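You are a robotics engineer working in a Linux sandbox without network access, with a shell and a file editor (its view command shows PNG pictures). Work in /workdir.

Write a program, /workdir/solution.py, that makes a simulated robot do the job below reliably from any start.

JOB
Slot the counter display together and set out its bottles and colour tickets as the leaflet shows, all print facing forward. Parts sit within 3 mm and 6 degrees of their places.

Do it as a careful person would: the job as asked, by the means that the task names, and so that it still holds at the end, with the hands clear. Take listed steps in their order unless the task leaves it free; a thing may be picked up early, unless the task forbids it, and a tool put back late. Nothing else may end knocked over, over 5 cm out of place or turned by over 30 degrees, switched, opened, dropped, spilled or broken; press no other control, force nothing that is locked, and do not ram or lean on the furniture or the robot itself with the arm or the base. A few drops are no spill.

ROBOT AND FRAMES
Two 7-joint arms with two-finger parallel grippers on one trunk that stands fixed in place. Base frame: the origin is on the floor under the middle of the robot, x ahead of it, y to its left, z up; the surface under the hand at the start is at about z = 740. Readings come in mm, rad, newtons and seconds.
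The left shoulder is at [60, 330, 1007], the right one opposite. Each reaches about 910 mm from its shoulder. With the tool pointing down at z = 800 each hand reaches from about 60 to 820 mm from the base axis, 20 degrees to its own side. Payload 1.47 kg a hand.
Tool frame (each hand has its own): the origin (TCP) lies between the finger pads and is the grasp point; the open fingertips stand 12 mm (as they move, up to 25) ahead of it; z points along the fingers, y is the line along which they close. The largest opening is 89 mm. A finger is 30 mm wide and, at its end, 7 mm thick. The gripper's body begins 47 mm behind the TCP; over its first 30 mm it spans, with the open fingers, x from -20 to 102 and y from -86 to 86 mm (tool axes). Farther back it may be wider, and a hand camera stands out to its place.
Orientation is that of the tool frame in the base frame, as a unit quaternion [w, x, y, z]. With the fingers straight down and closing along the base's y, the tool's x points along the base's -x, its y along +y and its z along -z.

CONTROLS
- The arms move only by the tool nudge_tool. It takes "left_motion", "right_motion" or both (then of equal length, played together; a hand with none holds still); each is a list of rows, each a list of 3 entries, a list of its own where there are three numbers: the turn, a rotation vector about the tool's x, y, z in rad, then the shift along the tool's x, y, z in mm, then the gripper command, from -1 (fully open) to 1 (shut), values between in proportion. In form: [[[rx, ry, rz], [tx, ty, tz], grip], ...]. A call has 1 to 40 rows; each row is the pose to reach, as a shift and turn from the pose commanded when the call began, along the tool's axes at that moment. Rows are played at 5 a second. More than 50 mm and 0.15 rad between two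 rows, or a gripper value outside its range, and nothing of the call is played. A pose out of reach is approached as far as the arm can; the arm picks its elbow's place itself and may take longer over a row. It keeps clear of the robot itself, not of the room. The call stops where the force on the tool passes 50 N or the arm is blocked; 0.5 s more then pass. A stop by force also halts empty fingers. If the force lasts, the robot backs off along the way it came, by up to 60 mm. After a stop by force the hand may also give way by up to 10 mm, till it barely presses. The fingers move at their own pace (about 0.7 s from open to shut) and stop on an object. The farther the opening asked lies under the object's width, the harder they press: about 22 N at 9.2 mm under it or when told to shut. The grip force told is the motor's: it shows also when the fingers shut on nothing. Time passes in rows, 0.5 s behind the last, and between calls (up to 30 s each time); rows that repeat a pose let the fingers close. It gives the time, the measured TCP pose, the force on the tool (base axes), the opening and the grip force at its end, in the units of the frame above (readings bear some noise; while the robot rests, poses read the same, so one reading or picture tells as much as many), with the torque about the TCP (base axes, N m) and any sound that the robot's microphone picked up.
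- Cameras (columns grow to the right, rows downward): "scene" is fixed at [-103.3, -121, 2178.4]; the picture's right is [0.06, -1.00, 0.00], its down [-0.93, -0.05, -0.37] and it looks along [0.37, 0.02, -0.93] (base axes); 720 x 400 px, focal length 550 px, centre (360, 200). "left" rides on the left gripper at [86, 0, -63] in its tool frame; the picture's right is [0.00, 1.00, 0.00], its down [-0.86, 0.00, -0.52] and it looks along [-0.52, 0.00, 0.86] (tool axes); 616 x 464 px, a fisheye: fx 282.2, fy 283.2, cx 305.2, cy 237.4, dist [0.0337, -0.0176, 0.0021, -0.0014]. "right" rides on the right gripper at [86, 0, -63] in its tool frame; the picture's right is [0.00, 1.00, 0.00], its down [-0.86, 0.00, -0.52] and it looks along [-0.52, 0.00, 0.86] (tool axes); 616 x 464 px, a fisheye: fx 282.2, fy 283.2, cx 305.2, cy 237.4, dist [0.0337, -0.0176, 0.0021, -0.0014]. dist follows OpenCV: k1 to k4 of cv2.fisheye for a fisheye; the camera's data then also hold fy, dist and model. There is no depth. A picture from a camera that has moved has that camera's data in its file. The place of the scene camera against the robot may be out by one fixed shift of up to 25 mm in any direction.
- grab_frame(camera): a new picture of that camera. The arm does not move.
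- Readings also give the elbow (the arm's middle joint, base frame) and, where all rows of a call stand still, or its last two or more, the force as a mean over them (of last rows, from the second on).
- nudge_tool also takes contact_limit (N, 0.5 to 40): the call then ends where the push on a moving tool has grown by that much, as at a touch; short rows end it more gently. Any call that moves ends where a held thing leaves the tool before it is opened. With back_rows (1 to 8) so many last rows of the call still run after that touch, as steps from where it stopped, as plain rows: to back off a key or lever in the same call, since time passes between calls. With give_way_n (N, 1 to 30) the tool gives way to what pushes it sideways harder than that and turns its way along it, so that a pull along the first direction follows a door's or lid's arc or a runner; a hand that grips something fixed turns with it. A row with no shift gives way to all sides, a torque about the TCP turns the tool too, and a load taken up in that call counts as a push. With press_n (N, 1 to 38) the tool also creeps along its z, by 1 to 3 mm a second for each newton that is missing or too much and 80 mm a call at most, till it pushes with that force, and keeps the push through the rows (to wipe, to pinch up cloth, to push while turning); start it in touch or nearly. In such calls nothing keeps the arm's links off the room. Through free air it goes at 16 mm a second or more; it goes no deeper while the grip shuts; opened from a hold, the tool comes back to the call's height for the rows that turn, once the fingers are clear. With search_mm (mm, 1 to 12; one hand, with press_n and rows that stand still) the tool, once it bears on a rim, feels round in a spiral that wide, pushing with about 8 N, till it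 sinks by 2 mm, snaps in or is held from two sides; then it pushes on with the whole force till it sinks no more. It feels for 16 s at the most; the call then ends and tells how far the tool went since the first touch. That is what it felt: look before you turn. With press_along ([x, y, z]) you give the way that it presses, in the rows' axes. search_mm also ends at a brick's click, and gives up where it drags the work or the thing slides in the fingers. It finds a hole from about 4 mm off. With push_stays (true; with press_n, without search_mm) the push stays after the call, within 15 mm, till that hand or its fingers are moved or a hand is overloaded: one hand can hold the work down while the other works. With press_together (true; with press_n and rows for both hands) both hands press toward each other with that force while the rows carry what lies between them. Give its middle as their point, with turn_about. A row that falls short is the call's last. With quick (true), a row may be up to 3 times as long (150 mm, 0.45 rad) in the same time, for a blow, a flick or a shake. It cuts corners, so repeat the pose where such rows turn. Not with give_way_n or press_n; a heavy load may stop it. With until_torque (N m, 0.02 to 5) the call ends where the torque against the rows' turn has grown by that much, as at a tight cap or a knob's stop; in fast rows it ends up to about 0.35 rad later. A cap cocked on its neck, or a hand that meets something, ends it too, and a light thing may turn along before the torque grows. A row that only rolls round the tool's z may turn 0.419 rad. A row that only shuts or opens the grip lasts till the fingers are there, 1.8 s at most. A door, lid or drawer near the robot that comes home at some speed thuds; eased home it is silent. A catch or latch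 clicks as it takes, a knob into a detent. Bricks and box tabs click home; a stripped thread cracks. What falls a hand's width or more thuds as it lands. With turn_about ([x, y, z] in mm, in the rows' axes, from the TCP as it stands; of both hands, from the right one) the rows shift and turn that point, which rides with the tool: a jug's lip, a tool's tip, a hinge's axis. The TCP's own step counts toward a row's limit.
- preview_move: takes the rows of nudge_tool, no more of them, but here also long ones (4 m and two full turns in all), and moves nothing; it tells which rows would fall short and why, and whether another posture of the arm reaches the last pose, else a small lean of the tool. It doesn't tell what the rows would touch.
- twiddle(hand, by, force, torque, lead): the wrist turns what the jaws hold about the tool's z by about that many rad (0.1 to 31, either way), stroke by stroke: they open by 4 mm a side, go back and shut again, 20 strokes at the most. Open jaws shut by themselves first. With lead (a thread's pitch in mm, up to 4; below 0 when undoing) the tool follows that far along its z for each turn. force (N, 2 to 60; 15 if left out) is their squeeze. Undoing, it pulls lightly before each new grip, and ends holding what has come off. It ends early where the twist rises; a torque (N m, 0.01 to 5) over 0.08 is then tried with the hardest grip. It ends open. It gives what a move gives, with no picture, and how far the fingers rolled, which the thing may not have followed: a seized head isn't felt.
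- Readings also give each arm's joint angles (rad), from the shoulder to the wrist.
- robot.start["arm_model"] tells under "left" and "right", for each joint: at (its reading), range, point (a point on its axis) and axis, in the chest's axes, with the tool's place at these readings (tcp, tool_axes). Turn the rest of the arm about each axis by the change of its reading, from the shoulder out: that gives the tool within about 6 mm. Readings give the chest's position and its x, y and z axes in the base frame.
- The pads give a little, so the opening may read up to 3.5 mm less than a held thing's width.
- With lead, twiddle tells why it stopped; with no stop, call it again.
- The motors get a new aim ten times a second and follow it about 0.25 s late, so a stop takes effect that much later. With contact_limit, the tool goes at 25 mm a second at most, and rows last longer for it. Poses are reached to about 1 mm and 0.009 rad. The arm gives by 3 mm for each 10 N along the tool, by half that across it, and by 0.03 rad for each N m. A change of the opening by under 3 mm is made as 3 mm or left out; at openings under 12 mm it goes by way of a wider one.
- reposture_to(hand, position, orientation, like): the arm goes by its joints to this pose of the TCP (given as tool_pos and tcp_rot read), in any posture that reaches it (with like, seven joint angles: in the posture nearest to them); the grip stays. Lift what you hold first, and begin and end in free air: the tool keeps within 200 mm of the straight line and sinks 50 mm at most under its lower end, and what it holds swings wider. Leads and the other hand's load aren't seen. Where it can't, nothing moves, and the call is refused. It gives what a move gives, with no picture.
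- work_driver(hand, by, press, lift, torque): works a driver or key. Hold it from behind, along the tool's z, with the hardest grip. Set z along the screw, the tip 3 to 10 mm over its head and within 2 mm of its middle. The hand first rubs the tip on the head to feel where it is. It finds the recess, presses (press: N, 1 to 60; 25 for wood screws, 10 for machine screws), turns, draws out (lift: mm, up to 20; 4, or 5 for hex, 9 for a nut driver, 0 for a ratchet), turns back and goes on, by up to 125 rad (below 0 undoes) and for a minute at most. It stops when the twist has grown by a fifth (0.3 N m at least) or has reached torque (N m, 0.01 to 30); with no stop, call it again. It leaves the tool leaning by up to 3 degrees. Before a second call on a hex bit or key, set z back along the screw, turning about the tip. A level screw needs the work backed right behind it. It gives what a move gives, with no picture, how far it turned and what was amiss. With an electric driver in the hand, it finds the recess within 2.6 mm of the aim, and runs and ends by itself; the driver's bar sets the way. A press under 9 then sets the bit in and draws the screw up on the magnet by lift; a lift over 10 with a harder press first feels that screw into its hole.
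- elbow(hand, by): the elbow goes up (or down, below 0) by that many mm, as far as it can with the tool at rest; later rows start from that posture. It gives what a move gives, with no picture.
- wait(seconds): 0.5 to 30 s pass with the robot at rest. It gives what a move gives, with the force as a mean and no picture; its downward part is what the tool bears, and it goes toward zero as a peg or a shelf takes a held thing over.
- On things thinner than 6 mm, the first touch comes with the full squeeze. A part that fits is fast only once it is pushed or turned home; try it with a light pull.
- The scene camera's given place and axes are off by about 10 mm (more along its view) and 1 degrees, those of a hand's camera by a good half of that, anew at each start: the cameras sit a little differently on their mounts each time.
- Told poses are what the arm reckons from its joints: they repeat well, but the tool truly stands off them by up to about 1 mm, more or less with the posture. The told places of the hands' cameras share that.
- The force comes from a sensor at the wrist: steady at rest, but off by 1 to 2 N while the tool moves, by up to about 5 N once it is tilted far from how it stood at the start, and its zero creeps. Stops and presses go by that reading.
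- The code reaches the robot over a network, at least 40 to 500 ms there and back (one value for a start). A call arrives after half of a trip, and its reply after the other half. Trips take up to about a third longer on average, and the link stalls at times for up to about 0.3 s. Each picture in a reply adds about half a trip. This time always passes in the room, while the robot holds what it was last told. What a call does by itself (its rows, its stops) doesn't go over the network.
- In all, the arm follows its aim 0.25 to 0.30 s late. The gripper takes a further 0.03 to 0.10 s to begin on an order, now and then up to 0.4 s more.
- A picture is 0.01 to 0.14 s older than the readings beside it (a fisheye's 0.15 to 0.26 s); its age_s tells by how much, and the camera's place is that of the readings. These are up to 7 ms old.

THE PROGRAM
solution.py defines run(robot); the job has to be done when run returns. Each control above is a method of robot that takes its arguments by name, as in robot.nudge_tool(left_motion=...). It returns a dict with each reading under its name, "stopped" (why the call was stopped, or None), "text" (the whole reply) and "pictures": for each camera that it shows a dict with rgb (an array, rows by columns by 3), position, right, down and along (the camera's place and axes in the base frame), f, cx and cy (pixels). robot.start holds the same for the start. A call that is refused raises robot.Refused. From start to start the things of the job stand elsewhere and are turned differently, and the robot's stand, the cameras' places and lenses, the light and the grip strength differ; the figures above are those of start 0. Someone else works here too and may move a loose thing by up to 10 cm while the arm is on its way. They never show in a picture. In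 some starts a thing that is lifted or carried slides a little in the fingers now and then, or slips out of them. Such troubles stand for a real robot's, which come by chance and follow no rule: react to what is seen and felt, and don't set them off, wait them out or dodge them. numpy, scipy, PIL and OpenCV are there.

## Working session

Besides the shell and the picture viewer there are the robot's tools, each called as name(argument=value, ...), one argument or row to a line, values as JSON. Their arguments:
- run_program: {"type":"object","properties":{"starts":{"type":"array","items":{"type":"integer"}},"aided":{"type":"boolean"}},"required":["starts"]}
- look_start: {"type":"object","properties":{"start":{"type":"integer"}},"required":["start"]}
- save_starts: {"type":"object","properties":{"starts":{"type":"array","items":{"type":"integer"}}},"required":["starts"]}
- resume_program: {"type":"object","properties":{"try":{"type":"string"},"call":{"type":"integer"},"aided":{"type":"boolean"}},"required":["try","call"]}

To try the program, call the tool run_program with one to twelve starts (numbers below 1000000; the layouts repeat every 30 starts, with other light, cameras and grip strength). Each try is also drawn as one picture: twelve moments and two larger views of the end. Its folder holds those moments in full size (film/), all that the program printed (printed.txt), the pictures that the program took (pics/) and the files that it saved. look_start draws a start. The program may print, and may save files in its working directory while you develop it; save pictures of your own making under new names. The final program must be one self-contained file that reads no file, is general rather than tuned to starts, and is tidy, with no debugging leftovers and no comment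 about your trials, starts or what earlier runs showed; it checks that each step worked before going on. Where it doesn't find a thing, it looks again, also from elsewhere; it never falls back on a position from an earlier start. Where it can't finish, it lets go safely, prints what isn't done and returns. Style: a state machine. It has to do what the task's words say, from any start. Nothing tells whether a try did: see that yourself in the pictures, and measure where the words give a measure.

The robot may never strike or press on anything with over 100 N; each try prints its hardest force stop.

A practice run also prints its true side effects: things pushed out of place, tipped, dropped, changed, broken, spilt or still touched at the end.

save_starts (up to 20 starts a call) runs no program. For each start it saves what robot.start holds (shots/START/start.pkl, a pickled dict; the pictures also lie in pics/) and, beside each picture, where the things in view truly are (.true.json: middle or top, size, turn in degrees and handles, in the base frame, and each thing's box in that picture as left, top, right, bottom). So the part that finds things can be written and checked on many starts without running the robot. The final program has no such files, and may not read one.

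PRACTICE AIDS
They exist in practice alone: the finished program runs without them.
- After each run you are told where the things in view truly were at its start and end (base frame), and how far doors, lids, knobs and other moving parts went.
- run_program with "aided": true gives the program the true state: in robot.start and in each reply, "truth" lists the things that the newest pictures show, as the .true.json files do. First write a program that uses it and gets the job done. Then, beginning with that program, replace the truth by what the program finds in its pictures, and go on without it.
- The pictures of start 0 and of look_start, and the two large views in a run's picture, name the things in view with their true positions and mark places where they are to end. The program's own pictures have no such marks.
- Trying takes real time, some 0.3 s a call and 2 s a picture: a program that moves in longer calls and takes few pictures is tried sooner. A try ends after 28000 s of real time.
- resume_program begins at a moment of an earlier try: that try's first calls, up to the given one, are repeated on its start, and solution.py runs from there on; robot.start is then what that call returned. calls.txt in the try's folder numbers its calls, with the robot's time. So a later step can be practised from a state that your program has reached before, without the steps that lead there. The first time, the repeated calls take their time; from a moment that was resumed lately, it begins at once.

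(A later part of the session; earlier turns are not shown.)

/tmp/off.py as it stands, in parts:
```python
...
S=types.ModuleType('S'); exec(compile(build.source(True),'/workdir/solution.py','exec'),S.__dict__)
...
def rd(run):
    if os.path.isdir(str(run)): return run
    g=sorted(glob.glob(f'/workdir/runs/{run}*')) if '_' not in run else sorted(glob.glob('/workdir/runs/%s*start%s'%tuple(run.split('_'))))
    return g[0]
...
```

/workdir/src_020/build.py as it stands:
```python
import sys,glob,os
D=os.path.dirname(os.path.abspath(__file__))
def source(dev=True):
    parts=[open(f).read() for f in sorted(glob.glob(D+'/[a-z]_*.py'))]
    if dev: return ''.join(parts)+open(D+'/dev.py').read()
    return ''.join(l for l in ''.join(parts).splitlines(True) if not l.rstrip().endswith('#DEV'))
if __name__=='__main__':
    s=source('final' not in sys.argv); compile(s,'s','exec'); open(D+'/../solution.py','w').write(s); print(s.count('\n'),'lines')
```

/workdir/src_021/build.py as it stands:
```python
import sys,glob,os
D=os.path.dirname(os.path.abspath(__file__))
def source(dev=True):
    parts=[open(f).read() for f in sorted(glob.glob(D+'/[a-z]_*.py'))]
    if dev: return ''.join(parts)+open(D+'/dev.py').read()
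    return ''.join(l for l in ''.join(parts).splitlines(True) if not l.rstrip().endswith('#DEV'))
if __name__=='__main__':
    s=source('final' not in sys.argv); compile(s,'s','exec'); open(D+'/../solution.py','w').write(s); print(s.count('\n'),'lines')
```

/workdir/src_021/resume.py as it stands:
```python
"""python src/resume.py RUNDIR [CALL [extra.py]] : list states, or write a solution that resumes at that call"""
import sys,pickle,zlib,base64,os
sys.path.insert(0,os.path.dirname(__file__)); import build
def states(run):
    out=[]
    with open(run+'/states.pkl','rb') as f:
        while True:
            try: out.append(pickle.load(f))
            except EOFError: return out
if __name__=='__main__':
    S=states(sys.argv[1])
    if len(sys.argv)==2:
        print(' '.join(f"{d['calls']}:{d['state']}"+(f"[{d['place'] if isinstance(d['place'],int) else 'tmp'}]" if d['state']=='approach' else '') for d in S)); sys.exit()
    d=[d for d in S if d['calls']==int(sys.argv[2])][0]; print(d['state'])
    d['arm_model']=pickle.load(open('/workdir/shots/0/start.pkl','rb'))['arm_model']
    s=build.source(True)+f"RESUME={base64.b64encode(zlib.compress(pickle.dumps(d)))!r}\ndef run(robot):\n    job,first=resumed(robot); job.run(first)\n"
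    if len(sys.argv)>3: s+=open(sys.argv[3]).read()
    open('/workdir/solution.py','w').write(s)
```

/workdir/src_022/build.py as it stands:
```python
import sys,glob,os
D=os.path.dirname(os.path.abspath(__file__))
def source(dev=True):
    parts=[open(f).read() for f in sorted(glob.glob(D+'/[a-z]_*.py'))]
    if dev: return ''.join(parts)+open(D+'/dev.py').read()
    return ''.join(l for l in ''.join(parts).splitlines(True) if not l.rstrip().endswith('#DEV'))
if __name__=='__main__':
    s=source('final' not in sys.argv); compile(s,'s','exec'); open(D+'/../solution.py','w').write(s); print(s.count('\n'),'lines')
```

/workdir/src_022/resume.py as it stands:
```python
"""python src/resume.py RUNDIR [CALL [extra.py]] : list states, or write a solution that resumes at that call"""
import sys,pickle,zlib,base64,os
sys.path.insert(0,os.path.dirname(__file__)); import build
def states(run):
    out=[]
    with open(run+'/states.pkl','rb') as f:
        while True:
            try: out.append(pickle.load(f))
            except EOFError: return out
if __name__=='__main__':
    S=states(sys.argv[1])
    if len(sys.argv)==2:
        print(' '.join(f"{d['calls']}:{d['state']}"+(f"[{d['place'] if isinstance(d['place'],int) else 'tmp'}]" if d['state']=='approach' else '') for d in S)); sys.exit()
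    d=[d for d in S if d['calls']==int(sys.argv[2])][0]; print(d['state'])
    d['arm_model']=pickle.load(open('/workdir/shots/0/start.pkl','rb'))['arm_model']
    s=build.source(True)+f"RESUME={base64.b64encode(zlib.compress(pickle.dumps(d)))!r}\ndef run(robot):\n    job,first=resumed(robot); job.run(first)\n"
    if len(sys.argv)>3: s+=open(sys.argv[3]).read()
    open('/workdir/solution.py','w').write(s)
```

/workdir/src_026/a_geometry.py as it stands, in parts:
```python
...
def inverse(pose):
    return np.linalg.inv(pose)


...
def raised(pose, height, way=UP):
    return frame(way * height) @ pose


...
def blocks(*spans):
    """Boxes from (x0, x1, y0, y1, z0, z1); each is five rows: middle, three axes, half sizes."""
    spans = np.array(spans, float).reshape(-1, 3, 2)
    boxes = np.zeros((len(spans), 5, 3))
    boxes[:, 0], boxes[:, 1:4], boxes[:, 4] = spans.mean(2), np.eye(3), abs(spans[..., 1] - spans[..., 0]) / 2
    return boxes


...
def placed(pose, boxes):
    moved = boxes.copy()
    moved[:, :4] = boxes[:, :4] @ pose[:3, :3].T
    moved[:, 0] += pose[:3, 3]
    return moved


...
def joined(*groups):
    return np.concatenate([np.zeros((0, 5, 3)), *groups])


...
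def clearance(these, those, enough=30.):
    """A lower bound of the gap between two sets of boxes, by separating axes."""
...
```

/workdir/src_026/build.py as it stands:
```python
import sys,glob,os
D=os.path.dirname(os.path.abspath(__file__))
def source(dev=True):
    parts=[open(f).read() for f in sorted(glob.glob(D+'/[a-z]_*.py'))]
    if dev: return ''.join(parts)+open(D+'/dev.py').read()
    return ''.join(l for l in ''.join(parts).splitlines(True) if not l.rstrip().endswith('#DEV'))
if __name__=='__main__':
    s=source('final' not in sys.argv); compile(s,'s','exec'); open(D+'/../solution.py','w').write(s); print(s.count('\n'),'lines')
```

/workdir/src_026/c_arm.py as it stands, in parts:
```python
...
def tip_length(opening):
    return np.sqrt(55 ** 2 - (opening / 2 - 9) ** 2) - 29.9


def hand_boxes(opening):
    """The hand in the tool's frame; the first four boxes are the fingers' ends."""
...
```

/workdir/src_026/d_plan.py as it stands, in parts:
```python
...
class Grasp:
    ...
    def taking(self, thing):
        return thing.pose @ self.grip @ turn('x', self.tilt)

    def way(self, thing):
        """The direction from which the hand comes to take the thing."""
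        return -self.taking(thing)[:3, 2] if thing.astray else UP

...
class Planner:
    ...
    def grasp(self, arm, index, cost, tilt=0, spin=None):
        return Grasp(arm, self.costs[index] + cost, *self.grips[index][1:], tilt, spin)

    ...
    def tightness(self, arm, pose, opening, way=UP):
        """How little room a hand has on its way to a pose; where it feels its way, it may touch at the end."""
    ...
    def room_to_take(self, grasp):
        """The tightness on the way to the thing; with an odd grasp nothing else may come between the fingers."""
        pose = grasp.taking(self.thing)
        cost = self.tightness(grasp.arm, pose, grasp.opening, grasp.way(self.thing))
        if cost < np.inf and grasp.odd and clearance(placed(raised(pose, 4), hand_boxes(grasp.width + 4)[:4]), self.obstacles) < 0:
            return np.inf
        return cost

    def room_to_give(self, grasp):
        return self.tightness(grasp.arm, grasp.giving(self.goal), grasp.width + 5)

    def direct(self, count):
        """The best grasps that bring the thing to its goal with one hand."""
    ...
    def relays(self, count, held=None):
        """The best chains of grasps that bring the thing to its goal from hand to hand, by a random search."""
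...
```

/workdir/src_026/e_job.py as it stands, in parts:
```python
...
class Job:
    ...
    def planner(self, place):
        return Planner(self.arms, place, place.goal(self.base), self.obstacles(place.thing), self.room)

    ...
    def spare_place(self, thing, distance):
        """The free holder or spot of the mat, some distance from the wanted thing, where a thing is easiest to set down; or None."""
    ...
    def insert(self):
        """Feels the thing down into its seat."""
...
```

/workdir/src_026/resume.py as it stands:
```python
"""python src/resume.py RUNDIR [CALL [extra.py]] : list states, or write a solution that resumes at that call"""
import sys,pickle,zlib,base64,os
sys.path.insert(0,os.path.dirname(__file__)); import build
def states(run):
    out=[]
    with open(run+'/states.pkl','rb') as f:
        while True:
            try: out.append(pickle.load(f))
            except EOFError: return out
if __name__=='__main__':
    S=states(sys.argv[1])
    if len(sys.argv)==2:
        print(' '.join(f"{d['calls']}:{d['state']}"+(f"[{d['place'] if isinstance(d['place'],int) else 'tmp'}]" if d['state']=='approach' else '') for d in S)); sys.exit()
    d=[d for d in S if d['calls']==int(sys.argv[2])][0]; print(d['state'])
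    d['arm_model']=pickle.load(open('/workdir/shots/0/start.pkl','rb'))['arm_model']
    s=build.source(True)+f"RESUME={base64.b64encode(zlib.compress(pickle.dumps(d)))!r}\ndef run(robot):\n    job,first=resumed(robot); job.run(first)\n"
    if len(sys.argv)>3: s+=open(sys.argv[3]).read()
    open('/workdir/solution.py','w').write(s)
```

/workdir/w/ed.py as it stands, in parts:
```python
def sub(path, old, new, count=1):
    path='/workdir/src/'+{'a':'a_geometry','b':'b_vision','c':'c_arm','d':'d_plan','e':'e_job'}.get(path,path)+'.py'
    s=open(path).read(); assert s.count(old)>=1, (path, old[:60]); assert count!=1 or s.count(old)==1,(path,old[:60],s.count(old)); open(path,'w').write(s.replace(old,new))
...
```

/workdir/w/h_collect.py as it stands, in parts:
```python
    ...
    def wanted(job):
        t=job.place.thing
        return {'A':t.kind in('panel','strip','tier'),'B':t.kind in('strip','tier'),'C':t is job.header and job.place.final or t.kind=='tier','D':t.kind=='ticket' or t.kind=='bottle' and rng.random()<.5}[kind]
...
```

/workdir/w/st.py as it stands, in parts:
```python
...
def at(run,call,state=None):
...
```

```bash
cd /workdir && sed -n 500,980p src/e_job.py
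```

```text
        strewn = [place.thing for place in self.places if place.thing.pose is not None and place.misfit(self.base)[0] > 20
                  and clearance(place.thing.boxes(), placed(self.base.pose, DISPLAY)) < 0]
        self.wanted = place = min((place for place in todo if place.step == todo[0].step), key=lambda place: (
            place.tries // 3 + place.put_off, place.thing not in strewn, place.thing.astray or place.thing.lies()))
        thing, place.tries = place.thing, place.tries + 1
        if place.tries > MOST_TRIES or place.put_off > 3:
            thing.given_up = True
            return self.choose
        first = [(other, 0) for other in self.loose() if other in strewn]
        if thing is self.sign and not thing.astray and self.header in self.loose() and self.room_between(self.header) < 45:
            first.append((self.header, 45))
        if thing.kind == 'bottle' and thing.lies() or thing.astray and place.put_off % 2 == (thing.kind != 'ticket'):
            first.append((thing, -np.inf))
        self.place = next(filter(None, itertools.starmap(self.spare_place, first)), place)
        return self.approach

    def room_between(self, other, pose=None):
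        """The gap between the wanted thing and another, where that is or at a pose."""
        return clearance(placed(other.pose if pose is None else pose, other.shape.boxes), self.wanted.thing.boxes(), 85)

    def loose(self):
        """The other things that are still to be placed, those nearest to the wanted one first."""
        return sorted((place.thing for place in self.places if place is not self.wanted and place.thing.pose is not None
                       and not place.thing.given_up and place.misfit(self.base)[0] > 20), key=self.room_between)

    def spare_place(self, thing, distance):
        """The free holder or spot of the mat, some distance from the wanted thing, where a thing is easiest to set down; or None."""
        def is_free(spot):
            boxes = placed(spot, thing.shape.boxes)
            others = joined(*[other.boxes() for other in self.things if other.pose is not None and other is not thing])
            roomy = clearance(boxes, others) >= 3 if holders else clearance(boxes, self.solids(thing), 45) >= 45
            return roomy and self.room_between(thing, spot) >= distance

        holders = {'panel': PANEL_HOLDERS, 'strip': STRIP_HOLDERS, 'ticket': TICKET_HOLDERS}.get(thing.kind)
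        spots = holders or [shift(*point) for point in self.ground(np.arange(-190, 150, 45), np.arange(-400, 401, 45)) if point[2] == MAT_Z]
        spots = sorted(filter(is_free, (self.room @ spot for spot in spots)), key=lambda spot: np.linalg.norm(spot[:3, 3] - thing.middle()))
        places = [Place(thing, inverse(self.base.pose) @ spot, HOLDER_STAGES.get(thing.kind, [])) for spot in spots[:25]]
        costs = [min([grasp.cost for grasp in self.planner(place).direct(1)], default=np.inf) for place in places]
        return places[np.argmin(costs)] if places and (min(costs) < np.inf or thing.astray or thing.lies()) else None

    def approach(self):
        """Brings a hand to the thing, and makes sure that it and its neighbours are still there."""
        thing, goal, planner = self.place.thing, self.place.goal(self.base), self.planner(self.place)
        skipped = 3 * ((self.wanted.tries - self.wanted.put_off - 1) // 2)
        grasps = planner.direct(6 + skipped)
        if thing.astray or thing.lies():
            easy, hard = [grasp for grasp in grasps if grasp.cost < 18], [grasp for grasp in grasps if grasp.cost >= 18]
            grasps = easy if len(easy) >= 6 + skipped else easy + [chain[0] for chain in planner.relays(6 + skipped)] + hard * (not thing.astray)
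            if not grasps and thing.kind == 'strip' and planner.scoops(thing.pose):
                return self.scoop
            if all(planner.room_to_take(grasp) > 10 for grasp in grasps) and self.wanted.tries % 3 and any(planner.pushes()):
                return self.push
        for grasp in grasps[skipped:] + grasps[:skipped]:
            arm, poses = grasp.arm, [grasp.taking(thing)] + ([] if grasp.spin is None else [grasp.giving(goal)])
            hover = perch(arm, poses[0], 50, self.obstacles(), grasp.opening, 10, grasp.way(thing))
            if hover is not None and self.make_room(arm, poses):
                DEV.plan(self, grasp, goal, grasps)  #DEV
                if self.travel(arm, hover, grasp.opening):
                    break
        else:
            return self.make_way
        self.grasp, views, before = grasp, self.snap(arm), thing.pose
        share = self.confirm(thing, views)
        DEV.fitted(self, 'hover', views, [thing], share, before)  #DEV
        if share < .35:
            thing.pose = before
            if not thing.vouched:
                thing.lose()
        self.recheck([other for other in self.things if other is not thing and not other.done and other.pose is not None
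                      and np.linalg.norm(other.middle() - hover[:3, 3]) < 260], views)
        if self.missing() or apart(thing.pose, before)[0] > 8 or self.place.final and self.place.is_filled(self.base):
            return self.choose
        return self.take

    def make_way(self):
        """Deals with a thing that cannot be grasped.

        The others of its step go first. Then a neighbour is set aside, then any grip will do, and then it is looked at afresh.
        """
        thing = self.place.thing
        DEV.note('NOTE no grasp', thing.name)  #DEV
        if self.wanted.put_off:
            near = [(other, max(45, self.room_between(other) + 15)) for other in self.loose() if self.room_between(other) < 70]
            spare = self.place is self.wanted and next(filter(None, itertools.starmap(self.spare_place, near)), None)
            if spare:
                self.place = spare
                return self.approach
            if not thing.astray:
                thing.astray = True
                return self.approach
            thing.lose()
        self.wanted.put_off += 1
        return self.choose

    def push(self):
        """Pushes a thing out of a tight spot with shut fingers, and leaves it to be looked at afresh."""
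        for arm, first, last in itertools.islice(self.planner(self.place).pushes(), 6):
            hover = perch(arm, first, 50, self.obstacles(), 0, 10)
            if hover is not None and self.make_room(arm, [first, last]) and self.travel(arm, hover, 0):
                break
        else:
            return self.make_way
        self.grasp, thing = Grasp(arm, 0, None, 0, 0, True), self.place.thing
        arm.feel(raised(first, 12), 3, 4)
        height = 1 + (arm.pose - first)[2, 3] if arm.feel(raised(first, -3), 3, 1.5) else -2
        if height < 4:
            arm.feel(raised(first, height), 5, 2)
            arm.feel(raised(last, height), 8, 3)
            thing.pose = frame((arm.pose - first)[:3, 3]) @ thing.pose
        arm.feel(raised(raised(arm.aim, 20), 3, unit((first - last)[:3, 3])), 10, 4)
        return self.back_off

    def scoop(self):
        """Takes a flat plate that is too wide for the fingers: they swing it up by an edge, and stand it down for a deeper hold."""
        thing = self.place.thing
        for self.grasp, (first, *arc) in self.planner(self.place).scoops(thing.pose)[:6]:
            arm, way = self.grasp.arm, square_to(UP, first[:3, 2])
            if self.make_room(arm, arc) and self.travel(arm, raised(raised(first, -12, way), 40), self.grasp.opening):
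                break
        else:
            return self.make_way
        arm.settle(raised(raised(first, -12, way), 16))
        arm.feel(raised(raised(first, -12, way), -5), 3, 1.5)
        height = (arm.pose - first)[2, 3] + .4
        DEV.note('floor', height)  #DEV
        if height > 2.5:
            return self.back_off
        arm.feel(raised(raised(first, 1.5 - height / np.tan(np.radians(SCOOP_SLANT)), way), height), 5, 1.5)
        arm.set_fingers(0)
        DEV.note('closed', arm.read('opening'), arm.read('wrist_force'))  #DEV
        if arm.read('opening') < 2 or arm.play(arc, contact_limit=12) or not arm.shut_on(self.grasp.width):
            return self.back_off
        arm.feel(raised(arc[-1], -25), 2.5, 1.5)
        DEV.note('stood', (arm.pose - arc[-1])[2, 3], arm.read('opening'))  #DEV
        arm.set_fingers(13)
        arm.feel(backed(arm.aim, -SCOOP_DEEPER), 4, 3)
        thing.pose = arm.pose @ inverse(self.grasp.grip)
        arm.set_fingers(0)
        return self.lift

    def take(self):
        """Shuts the fingers on the thing; at a fallen one they first feel for what it lies on."""
        thing, grasp, arm = self.place.thing, self.grasp, self.grasp.arm
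        pose, way, thing.vouched = grasp.taking(thing), grasp.way(thing), False
        if arm.feel(arm.eased(raised(pose, 32, way)), 4, 5) or arm.feel(raised(pose, 12, way), 3, 4):
            return self.back_off
        if arm.feel(*((raised(pose, -2.5, way), 3, 1.5) if thing.astray else (pose, 3, 3))):
            DEV.note('floor', (arm.pose - pose)[:3, 3] @ way)  #DEV
            if (arm.pose - pose)[:3, 3] @ way > (5 if thing.astray else 3.5):
                return self.back_off
            pose = raised(arm.aim, max(0, tip_length(grasp.width) - tip_length(grasp.opening) - .4), way)
        arm.set_fingers(0, pose)
        DEV.note('closed', arm.read('opening'), grasp.width, arm.read('wrist_force'))  #DEV
        if arm.read('opening') < 1 and thing.last_pose is not None and not thing.astray:
            thing.mirages.append(thing.middle())
        return self.lift

    def lift(self):
        """Raises the thing clear of its holder, if the fingers have shut on it."""
        thing, grasp, arm = self.place.thing, self.grasp, self.grasp.arm
        if not arm.shut_on(grasp.width):
            return self.back_off
        self.origin, self.fumbles, pose, others = thing.pose, 0, arm.aim, self.solids(thing)
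        lift = next((height for height in range(14, 70, 6) if clearance(placed(raised(thing.pose, height), thing.shape.boxes), others) > 3), 14)
        arm.load, arm.grip, arm.width = thing, grasp.grip, arm.read('opening')
        if arm.feel(raised(pose, lift), 10, 4) and arm.feel(raised(pose, lift), 18, 2):
            arm.feel(pose, 3, 2)
            arm.load = None
            return self.back_off
        return self.carry

    def back_off(self):
        """Leaves a thing that could not be taken, to look at it afresh."""
        DEV.note('NOTE back off', self.place.thing.name)  #DEV
        arm = self.grasp.arm
        arm.set_fingers(self.grasp.opening)
        if self.place.thing.astray:
            arm.feel(arm.eased(backed(arm.aim, 40)), 10, 4)
        self.rise(arm)
        self.place.thing.lose()
        return self.choose

    def rise(self, arm):
        """Feels a hand's way up into free air."""
        arm.sag = 0
        for _ in range(9):
            if arm.gap(arm.pose, self.obstacles()) > 8 or arm.feel(arm.eased(raised(arm.aim, 18)), 10, 4):
                break

    def hold_out(self):
        """Brings the held thing to where the other hand can take it. Returns the grasp for that hand."""
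        giver, planner = self.grasp.arm, self.planner(self.place)
        self.grasp.grip, self.grasp.cost = giver.grip, 0
        chains = planner.relays(4 + self.place.tries, self.grasp)
        for chain in chains[self.place.tries // 2:] + chains[:self.place.tries // 2]:
            pose = planner.meeting(*chain[:2])[1] @ giver.grip
            if max(apart(pose, giver.pose)) < .5 or self.travel(giver, pose):
                return chain[1]
        raise Trouble(f'there is no way to hand the {self.place.thing.name} over')

    def present(self):
        """Shows the thing to the other hand, which is to take it by a better grip."""
        giver, thing = self.grasp.arm, self.place.thing
        taker, thing.astray, giver.sag = self.other(giver), True, SAG / 2
        self.go_home(taker)
        self.hold_out()
        focus, distance = thing.middle(), 150 + thing.shape.half.max()
        views = self.snap(giver) + [view for aside, slope in ((-35, 55), (35, 35)) for view in self.look(
            taker, focus, taker.bearing(focus) + aside, slope, distance, screens=joined(self.solids(thing)))]
        if self.measure_held(views) > .35:
            self.orient(thing, views)
            giver.grip = inverse(thing.pose) @ giver.pose
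        thing.pose, giver.sag = giver.pose @ inverse(giver.grip), 0
        return self.receive

    def receive(self):
        """The free hand takes hold; the other one lets go only when it has."""
        giver, thing = self.grasp.arm, self.place.thing
        taker, grasp = self.other(giver), self.hold_out()
        hover, retreat = backed(thing.pose @ grasp.grip, grasp.stand_off(thing, self.grasp)), self.grasp.stand_off(thing, grasp)
        if not taker.go(hover, self.surroundings(taker, 8), grasp.opening):
            raise Trouble(f'the {taker.name} hand does not get to the {thing.name}')
        taker.settle(hover)
        if self.best_fit(thing, self.snap(*self.arms), [(thing.pose, 1.5 * FIRM, giver.pose)]) > .35:
            giver.grip = inverse(thing.pose) @ giver.pose
        pose = giver.pose @ inverse(giver.grip) @ grasp.grip
        met = taker.feel(backed(pose, 30), 3, 5) or taker.feel(pose, 3, 3)
        if not met or apart(taker.pose, pose)[0] < 3:
            taker.set_fingers(0)
        DEV.note('received', met, apart(taker.pose, pose), taker.read('opening'), grasp.width, taker.read('wrist_force'))  #DEV
        if not taker.shut_on(grasp.width):
            taker.set_fingers(grasp.opening)
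            taker.feel(hover, 8, 4)
            raise Trouble(f'the {taker.name} hand did not get hold of the {thing.name}')
        giver.load, taker.load, taker.grip, taker.width, self.grasp = None, thing, grasp.grip, taker.read('opening'), grasp
        giver.set_fingers(giver.width + 10)
        giver.feel(backed(giver.aim, retreat), 5, 5)
        self.go_home(giver)
        return self.carry

    def carry(self):
        """Brings the thing over its place, if possible so high that it may slide in the fingers on the way."""
        arm, place = self.grasp.arm, self.place
        if self.grasp.spin is None:
            return self.present
        self.target = place.goal(self.base) @ turn('z', self.grasp.spin)
        for arm.sag in (SAG, SAG / 2, 0):
            hover = perch(arm, self.target @ arm.grip, place.depth + 18 + arm.sag, self.obstacles(), None, 9)
            if hover is not None and self.travel(arm, hover):
                return self.align
        raise Trouble(f'there is no way to the place of the {place.thing.name}')

    def measure_held(self, views):
        """Fits the thing in the fingers, where it may have slid, together with its takers."""
        arm, thing = self.grasp.arm, self.place.thing
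        pads, wide = arm.pose @ shift(0, 0, tip_length(arm.width) - 10), min(self.place.tries, 2)
        sideways = around(min(8 * self.place.tries - 4, 20), 4)
        up, doubt = square_to(pads[:3, 1], UP), SLIDING + self.grasp.odd * np.eye(6)[3] * .04
        slides = [raised(pads, -drop, up) @ shift(x, 0, 0) @ turn('y', angle) @ turn('x', roll) @ inverse(pads) @ thing.pose
                  for x in sideways for drop in range(-4 * wide, 37, 4) for angle in around(9 * wide, 3)
                  for roll in around(5 * self.grasp.odd, 5)]
        seeds = likeliest(views, thing, np.array(slides), 3, self.solids(thing), 2)
        before = thing.pose  #DEV
        share = self.best_fit(thing, views, [(thing.pose, FIRM, thing.pose)] + [(seed, doubt, pads) for seed in seeds], self.anchors())
        DEV.fitted(self, 'held', views, [thing, self.base, *self.place.takers], share, before)  #DEV
        return share

    def align(self):
        """The free hand looks at the thing and its place, from other sides at each try."""
        arm, place, thing, watcher = self.grasp.arm, self.place, self.place.thing, self.other(self.grasp.arm)
        focus, small = carried(self.target, (0, 0, place.depth + 22)), thing.kind in ('bottle', 'ticket')
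        azimuths = [(-40,) if small else (-72, -20), (-60, -5), (-85, -35)][(place.tries - 1) % 3]
        distance = {'panel': 240, 'bottle': 240, 'ticket': 180}.get(thing.kind, 280)
        views = [view for azimuth in azimuths for view in self.look(watcher, focus, azimuth * watcher.side, 36, distance, screens=self.solids(thing))]
        views += self.snap(arm) if thing.kind not in ('panel', 'strip') or len(views) < 2 else []
        if self.measure_held(views) < .35:
            thing.pose = arm.pose @ inverse(arm.grip)
            if place.tries % 3 == 1:
                raise Trouble(f'the {thing.name} is not seen in the fingers')
        before = thing.pose
        if thing.astray:
            self.orient(thing, views)
        arm.grip, arm.sag = inverse(thing.pose) @ arm.pose, 0
        self.target = place.goal(self.base) @ turn('z', self.grasp.spin)
        seated = self.target @ arm.grip
        if apart(before, thing.pose)[1] > 45 or place.final and (arm.strain(seated) == np.inf or clearance(arm.boxes(seated), self.obstacles()) < -4):
            return self.put_back
        return self.insert

    def stand(self):
        """Where the held thing's foot is from its seat."""
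        return self.place.thing.pose[:3, 3] - self.target[:3, 3]

    def aside(self):
        """The held thing's offset from its seat: a shift in x and y, and a turn in degrees."""
        return np.array([*self.stand()[:2], wrapped(heading(self.place.thing.pose) - heading(self.target))])

    def lower(self, offset, height, force, step):
        """Steers the held thing's foot to an offset and a height over its seat. Returns whether it met something."""
        arm = self.grasp.arm
        axes = (turn('z', offset[2]) @ self.target @ arm.grip)[:3, :3]
        lever = axes @ arm.asked_axes.T @ (arm.pose - self.place.thing.pose)[:3, 3]
        met = arm.feel(frame(self.target[:3, 3] + [*offset[:2], height] + lever, axes), force, step)
        DEV.lowered(self, height, offset, met)  #DEV
        return met

    def wriggle(self, offset):
        """Finds the way on for a thing that has caught on an edge. Returns the offset that lets it pass.

        Across a narrow gap it is rubbed to and fro; where the torque tells that one end has caught, it swings about the other.
        """
        caught = self.stand()[2]
        ways = min(self.place.stages, key=lambda stage: abs(stage[0] - caught))[1]
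        for probe in probes(ways):
            there = offset + (*probe, 0)
            if probe.any() and ways == 'x':
                self.lower(self.aside(), caught - .7, 6, 1)
                end = np.clip((self.grasp.arm.read('ft_torque')[0] - self.idle_torque) / .15, -1, 1)
                DEV.note('  low end', round(end, 1))  #DEV
                self.lower(there - (0, 0, np.degrees(end * probe[0] / SIDE)), caught - .7, 4, .4)
                there = np.where((True, False, True), self.aside(), offset)
            elif probe.any():
                self.lower((*self.stand()[:2], offset[2]), caught + 1.8, 5, 2)
                self.lower(there, caught + 1.2, 5, 2)
            if not self.lower(there, caught - 3.5, 2.5 if probe.any() else 4, .9) or self.stand()[2] < max(SEAT_PLAY, caught - 2):
                return there
        raise Trouble(f'the {self.place.thing.name} does not go in')

    def insert(self):
        """Feels the thing down into its seat."""
        arm, place, offset = self.grasp.arm, self.place, np.zeros(3)
        if arm.feel(arm.eased(raised(self.target @ arm.grip, place.depth + 14)), 3, 4):
            raise Trouble(f'the {place.thing.name} met something over its place')
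        arm.settle(raised(self.target @ arm.grip, place.depth + 9))
        marks, self.idle_torque = [(place.depth + 5, 2)], arm.read('ft_torque')[0]
        for height, _ in [*place.stages, (0, '')]:
            marks += [(height + 2, 2.5), (height - 2.5, .9)]
        for height, step in marks:
            while height < self.stand()[2] - .5 and self.lower(offset, height, 2.5, step):
                if self.stand()[2] < SEAT_PLAY or not place.stages:
                    return self.release
                offset = self.wriggle(offset)
        if not self.lower(offset, -9, 2.5, .9):
            raise Trouble(f'nothing bears the {place.thing.name}')
        return self.release

    def release(self):
        """Lets go; a long thing could have turned in the fingers, so a picture has to show both its ends down."""
        arm, place, thing = self.grasp.arm, self.place, self.place.thing
        if place.entry:
            aside = carried(inverse(self.base.pose @ place.seat), thing.pose[:3, 3])[1]
            if abs(aside) > 1:
                arm.feel(shift(*self.base.pose[:3, 1] * -aside) @ arm.aim, 3, 1)
        if thing.kind in ('panel', 'strip', 'tier') and self.measure_held(self.snap(self.other(arm))) > .45:
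            ends = thing.shape.points[thing.shape.points[:, 2] < 13]
            if (carried(inverse(self.target) @ thing.pose, ends) - ends)[:, 2].max() > 5:
                arm.grip = inverse(thing.pose) @ arm.pose
                raise Trouble(f'the {thing.name} is not down in its seat')
        thing.pose, others, here = self.target, self.obstacles(), arm.aim
        room = [(min(1.5, clearance(arm.boxes(shift(-back, 0, 0) @ here, arm.width + more), others)) - back / 9, more, back)
                for more in (5.5, 8) + (11,) * (thing.kind != 'tier') for back in (0, 1.5)]
        _, more, back = max(room)
        arm.load, thing.astray, here = None, False, shift(-back, 0, 0) @ here
        arm.set_fingers(arm.width + more, here)
        return self.withdraw

    def withdraw(self):
        """Takes the open fingers up and away."""
        arm = self.grasp.arm
        here = arm.aim
        arm.feel(raised(here, 16), 6, 4)
        hover = perch(arm, here, 45, self.obstacles(), None, 10)
        if hover is None or arm.feel(arm.eased(raised(here, 34)), 6, 5) or arm.feel(hover, 6, 5):
            self.rise(arm)
        return self.inspect

    def inspect(self):
        """Checks that the thing stays where it belongs."""
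        place, thing, views = self.place, self.place.thing, self.snap(*self.arms)
        heights = np.array([raised(self.target, height) for height in np.arange(0, place.depth + 4, 3)])
        seeds = likeliest(views, thing, heights, 2.5, self.solids(thing), 1)
        options = [(self.target, SEATED.get(thing.kind, FIRM), self.target)] + [(seed, LOOSE, seed) for seed in seeds]
        share = self.best_fit(thing, views, options, self.anchors()) if place.final else self.confirm(thing, views)
        DEV.fitted(self, 'inspect', views, [thing, self.base, *place.takers], share, self.target)  #DEV
        DEV.note('misfit', *np.round(place.misfit(self.base), 2))  #DEV
        if share < .35:
            thing.lose()
        for arm in self.arms:
            arm.snags = []
        return self.choose

    # ---- states: trouble and the end

    def recover(self):
        """Gets the hands into free air, and goes on from what is then in them."""
        if self.room is None or self.place is None:
            return self.raise_arms
        for arm in self.arms:
            if arm.load and not arm.holds():
                arm.load.lose()
                arm.load = None
                arm.set_fingers(arm.width + 8)
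            self.rise(arm)
        if self.grasp and self.grasp.arm.load:
            self.fumbles += 1
            if self.fumbles > 6:
                return self.set_down
            if self.place.tries % 3 == 0 and (self.place.final or self.place.thing.astray) and self.grasp.spin is not None:
                self.place.tries += not self.place.final
                return self.put_back
            self.place.tries += 1
            return self.carry
        for arm in self.arms:
            self.go_home(arm)
        return self.choose

    def put_back(self):
        """Gets a new grip on a thing that will not go in: where it came from or, if it had fallen, with the other hand."""
        thing = self.place.thing
        self.grasp.spin = None if thing.astray else 0
        if not thing.astray:
            self.place = Place(thing, inverse(self.base.pose) @ self.origin, HOLDER_STAGES.get(thing.kind, []))
        return self.carry

    def lay_down(self, arm):
        """Lets go of a load on a free spot of the mat or, if there is no way to one, on whatever is under it."""
        thing, others = arm.load, self.solids(arm.load)
        spots = self.ground(np.arange(-150, 100, 40), np.arange(-380, 381, 40))
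        poses = [frame(carried(self.room, spot)) @ attitude(yaw) for spot in spots for yaw in range(0, 360, 45)]
        loads = [placed(pose @ inverse(arm.grip), thing.shape.boxes) for pose in poses]
        poses = [raised(pose, pose[2, 3] + 30 - (load[:, 0] - extents(load))[:, 2].min()) for pose, load in zip(poses, loads)]
        poses, arm.sag = [pose for pose in poses if arm.strain(pose) < 5], 0
        poses.sort(key=lambda pose: arm.strain(pose) - arm.gap(raised(pose, -30), others) + apart(pose, arm.pose)[0] / 100)
        for pose in poses[:6]:
            if self.travel(arm, pose):
                break
        arm.feel(raised(arm.aim, -150), 3, 3)
        arm.load = None
        thing.lose()
        arm.set_fingers(arm.width + 10)
        self.rise(arm)

    def set_down(self):
        """Starts afresh with a thing that cannot be placed as it is held."""
        self.lay_down(self.grasp.arm)
        return self.choose

    def review(self):
        """Looks the whole display over, and once more takes up what is not as it should be."""
        self.reviews += 1
        views = self.tour(self.left, [((-20, 20, 60), -25, 40, 300)]) + self.tour(self.right, [((-20, -20, 60), 25, 40, 300)])
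        DEV.review(self, views)  #DEV
        self.recheck(self.things, views)
        if self.reviews > 1 or all(thing.done for thing in self.things):
            return self.stop
        for place in self.places:
            place.revive()
        return self.choose

    def stop(self):
        """Sets down what is still held, takes the hands away and tells how the job stands."""
        for arm in self.arms:
            try:
                if arm.load:
                    self.lay_down(arm)
                self.go_home(arm)
            except SETBACKS as trouble:
                print(f'trouble: {trouble}')
        undone = [thing.name for thing in self.things if not thing.done]
        print('not done: ' + ', '.join(undone) if undone else 'the display is complete')
        DEV.finish(self)  #DEV
        return None


def run(robot):
    job = Job(robot)
    job.run(job.raise_arms)
```

```bash
cd /workdir/w && cat t9.py; echo ------; cat st.py; echo -----; cat t12.py; echo ----; cat lg.sh; cat two.sh all.sh
```

```text
from st import *
import time
for run,call in (a.split(':') for a in sys.argv[1:]):
    J=at(run,int(call),'approach'); t=J.place.thing; t0=time.time()
    print(t.name,(S.inverse(J.room)@t.pose)[:3,3],t.astray,J.wanted.tries,J.wanted.put_off)
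    J.wanted.put_off=0; J.wanted.tries=0
    p=J.spare_place(t,-np.inf); print('spare',p and p.seat[:3,3],round(time.time()-t0),'s')
    for g in J.planner(p).direct(4): print(round(g.cost,1),g.arm.name,g.grip[:3,3].round(),g.opening,g.taking(t)[:3,2])
    for q in (p,J.wanted):
        t0=time.time(); P=J.planner(q); ch=P.relays(3); print([round(P.room_to_take(c[0]),1) for c in ch],round(time.time()-t0),'s')
------
"""restore a job offline at a call of a run"""
from off import *
import resume,re,glob
np.set_printoptions(suppress=True,linewidth=220,precision=1)
def at(run,call,state=None):
    st=[s for s in resume.states(rd(run)) if s['calls']==call and (state is None or s['state']==state)][0]
    J,V,T,d=load(run,st['k']); S.DEV.restore(J,st)
    for arm in J.arms:
        L=[l for l in open(rd(run)+'/calls.log') if int(l.split()[0])<=call and l.split()[3]==arm.name][-1]
        a=re.findall(r'\[([^\]]*)\]',L); ang=np.array(eval(a[1])); tool=arm.chain(ang)[0]
        x,y,z,w=S.Rotation.from_matrix(tool[:3,:3]).as_quat()
        J.link.reading={**J.link.reading,arm.name+'_joint angles':ang,arm.name+'_tool_pos':eval(a[0]),arm.name+'_tcp_rot':[w,x,y,z]}
    return J
-----
from st import *
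import time
for run,call in (a.split(':') for a in sys.argv[1:]):
    J=at(run,int(call),'approach'); t=J.place.thing; t0=time.time(); R=S.inverse(J.room)
    print(t.name,(R@t.pose)[:3,3],t.astray,J.wanted.tries,J.wanted.put_off)
    P=J.planner(J.place)
    if t.kind=='strip':
        for g,ps in P.scoops(t.pose)[:4]: print('scoop',round(g.cost,1),g.arm.name,g.grip[:3,3].round(),(R@ps[0])[:3,3],ps[0][:3,2],g.arm.gap(ps[0],P.obstacles,16))
    for arm,a,b in S.itertools.islice(P.pushes(),2): print("push",arm.name,(R@a)[:3,3],(R@b)[:3,3],a[:3,2])
    print(round(time.time()-t0),'s')
----
#!/bin/bash
# brief log: only odd things
python3 - "$@" <<'P'
import sys,re,glob
run=sys.argv[1]; d=run if '/' in run else sorted(glob.glob('/workdir/runs/%s*start%s'%tuple(run.split('_'))))[0]
L=open(d+'/log.txt').read().split('\n'); cur=''; low=0; last=None; rep=0
def out(s):
    global last,rep
    k=re.sub(r'^\s*\d+ #\d+ ','',s)
    if k==last: rep+=1; return
    if rep: print(f'    (x{rep} more)'); rep=0
    last=k; print(s[:175])
for l in L:
    w=l.split()
    if len(w)<3: continue
    k=w[2]
    if k=='low':
        if 'MET' in l: low+=1
        continue
    if k=='==' :
        if low>4: out(f'     [{cur}: {low} contacts]')
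        low=0
        if w[3]=='approach': cur=' '.join(w[4:-2])
        if w[3] in('search','put_back'): out(l)
        continue
    if k=='found':
        sh=[float(x) for x in re.search(r'\[(.*?)\]',l).group(1).split(',') if x.strip()] or [0]
        e=re.search(r'err \[(.*?)\]',l)
        if max(sh)<.55 or (e and 'ticket' not in l and max(abs(float(x)) for x in e.group(1).split())>2.5): out(l)
    elif re.match(r'f\d+',k):
        e=re.search(r'err \[(.*?)\]',l); m=re.search(r'moved \[(.*?)\] \[(.*?)\]',l)
        mv=max(abs(float(x)) for x in m.group(1).split()); rt=max(abs(float(x)) for x in m.group(2).split())
        if float(w[5])<.4 or (e and 'ticket' not in cur and max(abs(float(x)) for x in e.group(1).split())>2.5) or mv>4 or rt>3: out(l.replace(' moved',' '+cur+' mv'))
    elif k=='misfit':
        if float(w[3])>2 or float(w[4])>2.5: out(l+' '+cur)
    elif k in('TROUBLE','STOP','END','SOUND','NOTE'): out(l)
P
cd /workdir/w; export OMP_NUM_THREADS=1 OPENBLAS_NUM_THREADS=1; P=$1; shift
echo "$@" | tr ' ' '\n' | xargs -P2 -I{} sh -c "timeout 140 python $P {} > '/tmp/two_{}.txt' 2>&1"
for i in "$@"; do cat /tmp/two_$i.txt | cut -c1-220 | tail -${T:-4}; done
cd /workdir/w; export OMP_NUM_THREADS=1 OPENBLAS_NUM_THREADS=1
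L="${@:-$(seq 0 29)}"
echo $L | tr ' ' '\n' | xargs -P2 -I{} sh -c 'timeout 500 python sim.py {} > /tmp/sim_{}.txt 2>&1'
for i in $L; do cat /tmp/sim_$i.txt | cut -c1-330; done
```

```bash
cd /workdir && python - <<'E'
import sys; sys.path.insert(0,'w')
from ed import *
sub('d','''        cost = self.tightness(grasp.arm, pose, grasp.opening, grasp.way(self.thing))
        if cost < np.inf and grasp.odd and clearance(placed(raised(pose, 4), hand_boxes(grasp.width + 4)[:4]), self.obstacles) < 0:
            return np.inf
        return cost
''','''        cost = self.tightness(grasp.arm, pose, grasp.opening, grasp.way(self.thing))
        if cost < np.inf and grasp.odd:
            half, tip = grasp.width / 2 + 2, tip_length(grasp.width)
            jaws = joined(hand_boxes(2 * half)[:4], blocks((-16, 16, -half, half, tip - 38, tip)))
            return cost if clearance(placed(raised(pose, 4), jaws), self.obstacles) >= 0 else np.inf
        return cost
''')
E
python src/build.py && cd w && bash lg.sh 026_142 | head -40; timeout 500 python t9.py 026_142:124; timeout 200 python t12.py 026_142:124
```

```text
2502 lines
 185 #76 STOP stopped in row 1 (right hand): the held thing left the tool; the commanded pose is now the measured 
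 185 #76 TROUBLE the left side panel left the fingers
 194 #80 == search left side panel real 422
 244 #101 found left side panel [0.18, -0.82] [  20.8 -168.9   -8.7] r[24.2 -0.8  1.3] 
 311 #124 NOTE no grasp right side panel
 430 #182 SOUND heard: thud, thud, thud, thud
 433 #183 SOUND heard: thud, thud
 433 #183 TROUBLE the right hand did not get hold of the left side panel
 606 #266 f11 hover 1 0.08 right side panel mv [-2.1 -0.7  0. ] [ 0.  -0.   0.1] [  17.3 -216.5  -18.2] r[0.2 0.  0.2] 
 606 #266 NOTE gone small amber bottle 4 33
 606 #266 == search right side panel real 1068
 669 #294 found right side panel [] None
 669 #294 NOTE gone tall black bottle 18 259
 669 #294 NOTE gone small blue bottle 20 270
 669 #294 found right side panel [] None
 669 #294 found tall black bottle [0.21] None
 669 #294 found small blue bottle [0.13, 0.1, 0.07] None
 711 #305 found right side panel [] None
 711 #305 found tall black bottle [0.17, 0.21, 0.12, 0.22, 0.11] None
 711 #305 found small blue bottle [0.07, 0.21, 0.16, 0.22, 0.16, 0.18, 0.26, 0.15] None
 739 #314 found right side panel [] None
 739 #314 found tall black bottle [0.24, 0.19, 0.13, 0.11, 0.18, 0.11] None
 739 #314 found small blue bottle [0.36, 0.13, 0.23, 0.07, 0.07, 0.11, 0.08, 0.14, -0.4] None
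 796 #337 found right side panel [] None
 796 #337 found small blue bottle [0.44, 0.37, 0.32, 0.54, 0.42, 0.15] [  59.4 -267.8   -2.5] r[ 73.   66.6 -73.1] 
 821 #346 found right side panel [] None
    (x1 more)
 848 #361 NOTE gone tall black bottle 53 240
 848 #361 NOTE gone small blue bottle 29 215
 848 #361 found right side panel [] None
 848 #361 found tall black bottle [0.13, 0.33, 0.14, 0.34, 0.33, 0.27] None
 848 #361 found small blue bottle [0.08, 0.14] None
 892 #370 found right side panel [] None
 892 #370 found tall black bottle [0.18] None
 892 #370 found small blue bottle [0.17, 0.09, 0.07, 0.08, 0.17, 0.14] None
 953 #389 found right side panel [] None
 953 #389 found tall black bottle [0.21, 0.22, 0.3, 0.21] None
 953 #389 found small blue bottle [0.28, 0.27, 0.19, 0.15, 0.14, 0.09, 0.17, 0.1] None
 953 #389 == search right side panel real 1699
1025 #407 found right side panel [] None
right side panel [  19.4 -215.8  -18.2] False 1 0
spare None 0 s
right side panel [  19.4 -215.8  -18.2] False 1 0
0 sTraceback (most recent call last):
  File "/workdir/w/t9.py", line 8, in <module>
    for g in J.planner(p).direct(4): print(round(g.cost,1),g.arm.name,g.grip[:3,3].round(),g.opening,g.taking(t)[:3,2])
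             ~~~~~~~~~^^^
  File "/workdir/solution.py", line 1542, in planner
    return Planner(self.arms, place, place.goal(self.base), self.obstacles(place.thing), self.room)
                                     ^^^^^^^^^^
AttributeError: 'NoneType' object has no attribute 'goal'
```

```bash
cd /workdir/w && sed -n '/#101 /,/#183/p' ../runs/026_*start142/log.txt | grep -v " low " | cut -c1-220 | head -50; cat > t13.py <<'E'
from st import *
import time
for run,call in (a.split(':') for a in sys.argv[1:]):
    sts=[s for s in resume.states(rd(run)) if s['calls']==int(call) and s['state']=='approach']
    print(len(sts))
    J=at(run,int(call),'approach')
    J.wanted=J.place=J.places[0]; t=J.place.thing; t0=time.time(); R=S.inverse(J.room)
    print(t.name,(R@t.pose)[:3,3],t.astray,J.wanted.tries,J.wanted.put_off)
    J.wanted.put_off=0; J.wanted.tries=0
    p=J.spare_place(t,-np.inf); print('spare',p and p.seat[:3,3],round(time.time()-t0),'s')
    for q in (J.wanted,p):
        if q is None: continue
        P=J.planner(q)
        for g in P.direct(4): print('direct',round(g.cost,1),g.arm.name,g.odd,g.width,g.grip[:3,3].round(),g.opening,g.taking(t)[:3,2])
        for c in P.relays(4):
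            g=c[0]; print('relay',len(c),round(sum(x.cost for x in c),1),round(P.room_to_take(g),1),g.arm.name,g.odd,round(g.width),g.grip[:3,3].round(),g.taking(t)[:3,2],g.taking(t)[:3,1])
        print(round(time.time()-t0),'s')
E
timeout 500 python t13.py 026_142:124
```

```text
 244 #101 found left side panel [0.18, -0.82] [  20.8 -168.9   -8.7] r[24.2 -0.8  1.3] 
 311 #124 f4 close 9 0.86 moved [-0.   0.  -0.1] [ 0.   0.1 -0.1] [  20.8 -168.9   -8.8] r[24.2 -0.7  1.2] 
 311 #124 == approach right side panel real 558
 311 #124 == make_way right side panel real 558
 311 #124 NOTE no grasp right side panel
 311 #124 == approach left side panel real 558
 311 #124 relay [(9.3), (10.0), (10.1), (10.2), (10.4), (10.4)] l(4.4) w27 [ 66.  23. 128.] z[ 0. -1.  0.]; r(2.1) w6 [-7.  0. 74.] z[ 0.3  0.  -0.9];
 311 #124 plan left side panel 0 4.4 left [ 66.  23. 128.] -89 False 27.0 odd lean 90 0
 326 #128 f5 hover 1 0.76 moved [-0.2  0.3  0.6] [ 0.6 -0.1  0. ] [  20.5 -168.9   -8.1] r[24.8 -0.8  1.2] 
 335 #132 closed 25.9 27.0 [-1.5, -1.7, -0.1]
 338 #133 == present left side panel real 597
 348 #138 relay [(4.9), (5.6), (5.8), (6.0), (6.0), (6.3)] l(0.0) w27 [ 66.  23. 128.] z[ 0. -1.  0.]; r(2.1) w6 [-7.  0. 74.] z[ 0.3  0.  -0.9];
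 392 #169 f6 held 3 0.62 moved [0.  0.1 0.2] [-0.9  0.4  0.3] 
 392 #169 == receive left side panel real 686
 392 #169 relay [(3.6), (4.5), (4.7), (4.9), (5.3), (5.3)] l(0.0) w27 [ 66.  19. 128.] z[-0. -1. -0.]; r(2.9) w6 [-9.  0. 75.] z[ 0.5  0.  -0.9];
 428 #181 received True ((8.399557905968074), (0.20316170110153106)) 20.0 6 [0.0, -0.2, -0.3]
 430 #182 SOUND heard: thud, thud, thud, thud
 433 #183 SOUND heard: thud, thud
2
left side panel [  20.8 -168.9   -8.8] True 1 0
spare [  19.5 -170.   -18. ] 2 s
relay [np.float64(16.6)] r(10.9) w34 [-64.  10.  33.] z[ 0.  -0.9 -0.4]; l(1.0) w6 [17.  0. 86.] z[ 0.3  0.  -0.9];
relay 2 11.9 2.6 right True 34 [-64.  10.  33.] [ 0.  -0.7 -0.7] [-0.   0.7 -0.7]
3 s
relay [np.float64(16.2)] l(12.5) w34 [-64.  10.  33.] z[ 0.  -0.9 -0.4]; r(0.6) w6 [ 8.  0. 85.] z[ 0.2 -0.  -1. ];
relay 2 13.1 2.6 left True 34 [-64.  10.  33.] [ 0.  -0.7 -0.7] [ 0.  -0.7  0.7]
5 s
```

```bash
cd /workdir && ls runs | grep 026; ls runs/026_*start143 | head -30; ls runs/026_*start143/film; cd w; T=2 timeout 550 bash two.sh sim2.py r1:rail r3:panel r5:panel r7:tier
```

```text
026_start142
026_start143
026_start144
026_start145
026_start146
026_start147
026_start148
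026_start149
026_start150
026_start151
026_start152
026_start153
calls.log
calls.txt
f001_survey.pkl
f002_hover.pkl
f003_held.pkl
f004_held.pkl
f005_inspect.pkl
f006_hover.pkl
f007_held.pkl
f008_held.pkl
f009_held.pkl
f010_inspect.pkl
f011_hover.pkl
f012_held.pkl
f013_held.pkl
f014_inspect.pkl
f015_hover.pkl
f016_held.pkl
f017_held.pkl
f018_inspect.pkl
f019_hover.pkl
f020_held.pkl
f021_held.pkl
f022_inspect.pkl
f023_hover.pkl
f024_held.pkl
f025_held.pkl
f026_inspect.pkl
f027_hover.pkl
f028_held.pkl
00_0s.png
01_58s.png
02_105s.png
03_188s.png
04_292s.png
05_445s.png
06_678s.png
07_885s.png
08_1090s.png
09_1276s.png
10_1570s.png
11_1839s.png
r1:rail OK  middle rail [682.  95.] [-31.6   7.2   2. ] r[ 26.1  87.2 -26.1]  takes 4 handovers 1 troubles 0 cpu 18 {}
r3:panel OK  right side panel [632. 145.] [ -3.9 -70.2   3. ] r[89.9 -4.2 -4.2]  takes 1 handovers 1 troubles 0 cpu 9 {}
r5:panel OK  right side panel [682.  95.] [ -28.1 -170.9    3. ] r[-89.9  -4.3   4.3]  takes 1 handovers 1 troubles 0 cpu 8 {}
r7:tier OK  gold tier [482.  95.] [-163.7  222.2    7. ] r[ 15.6  89.  -15.6]  takes 1 handovers 1 troubles 0 cpu 16 {}
```

```bash
cd /workdir && ls runs/026_start143 | grep -v "pkl$"; python - <<'E'
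from PIL import Image
im=Image.open('runs/026_start143/film.png'); print(im.size)
E
```

```text
calls.log
calls.txt
film
film.png
log.txt
pics
printed.txt
solution.py
(1280, 1000)
```

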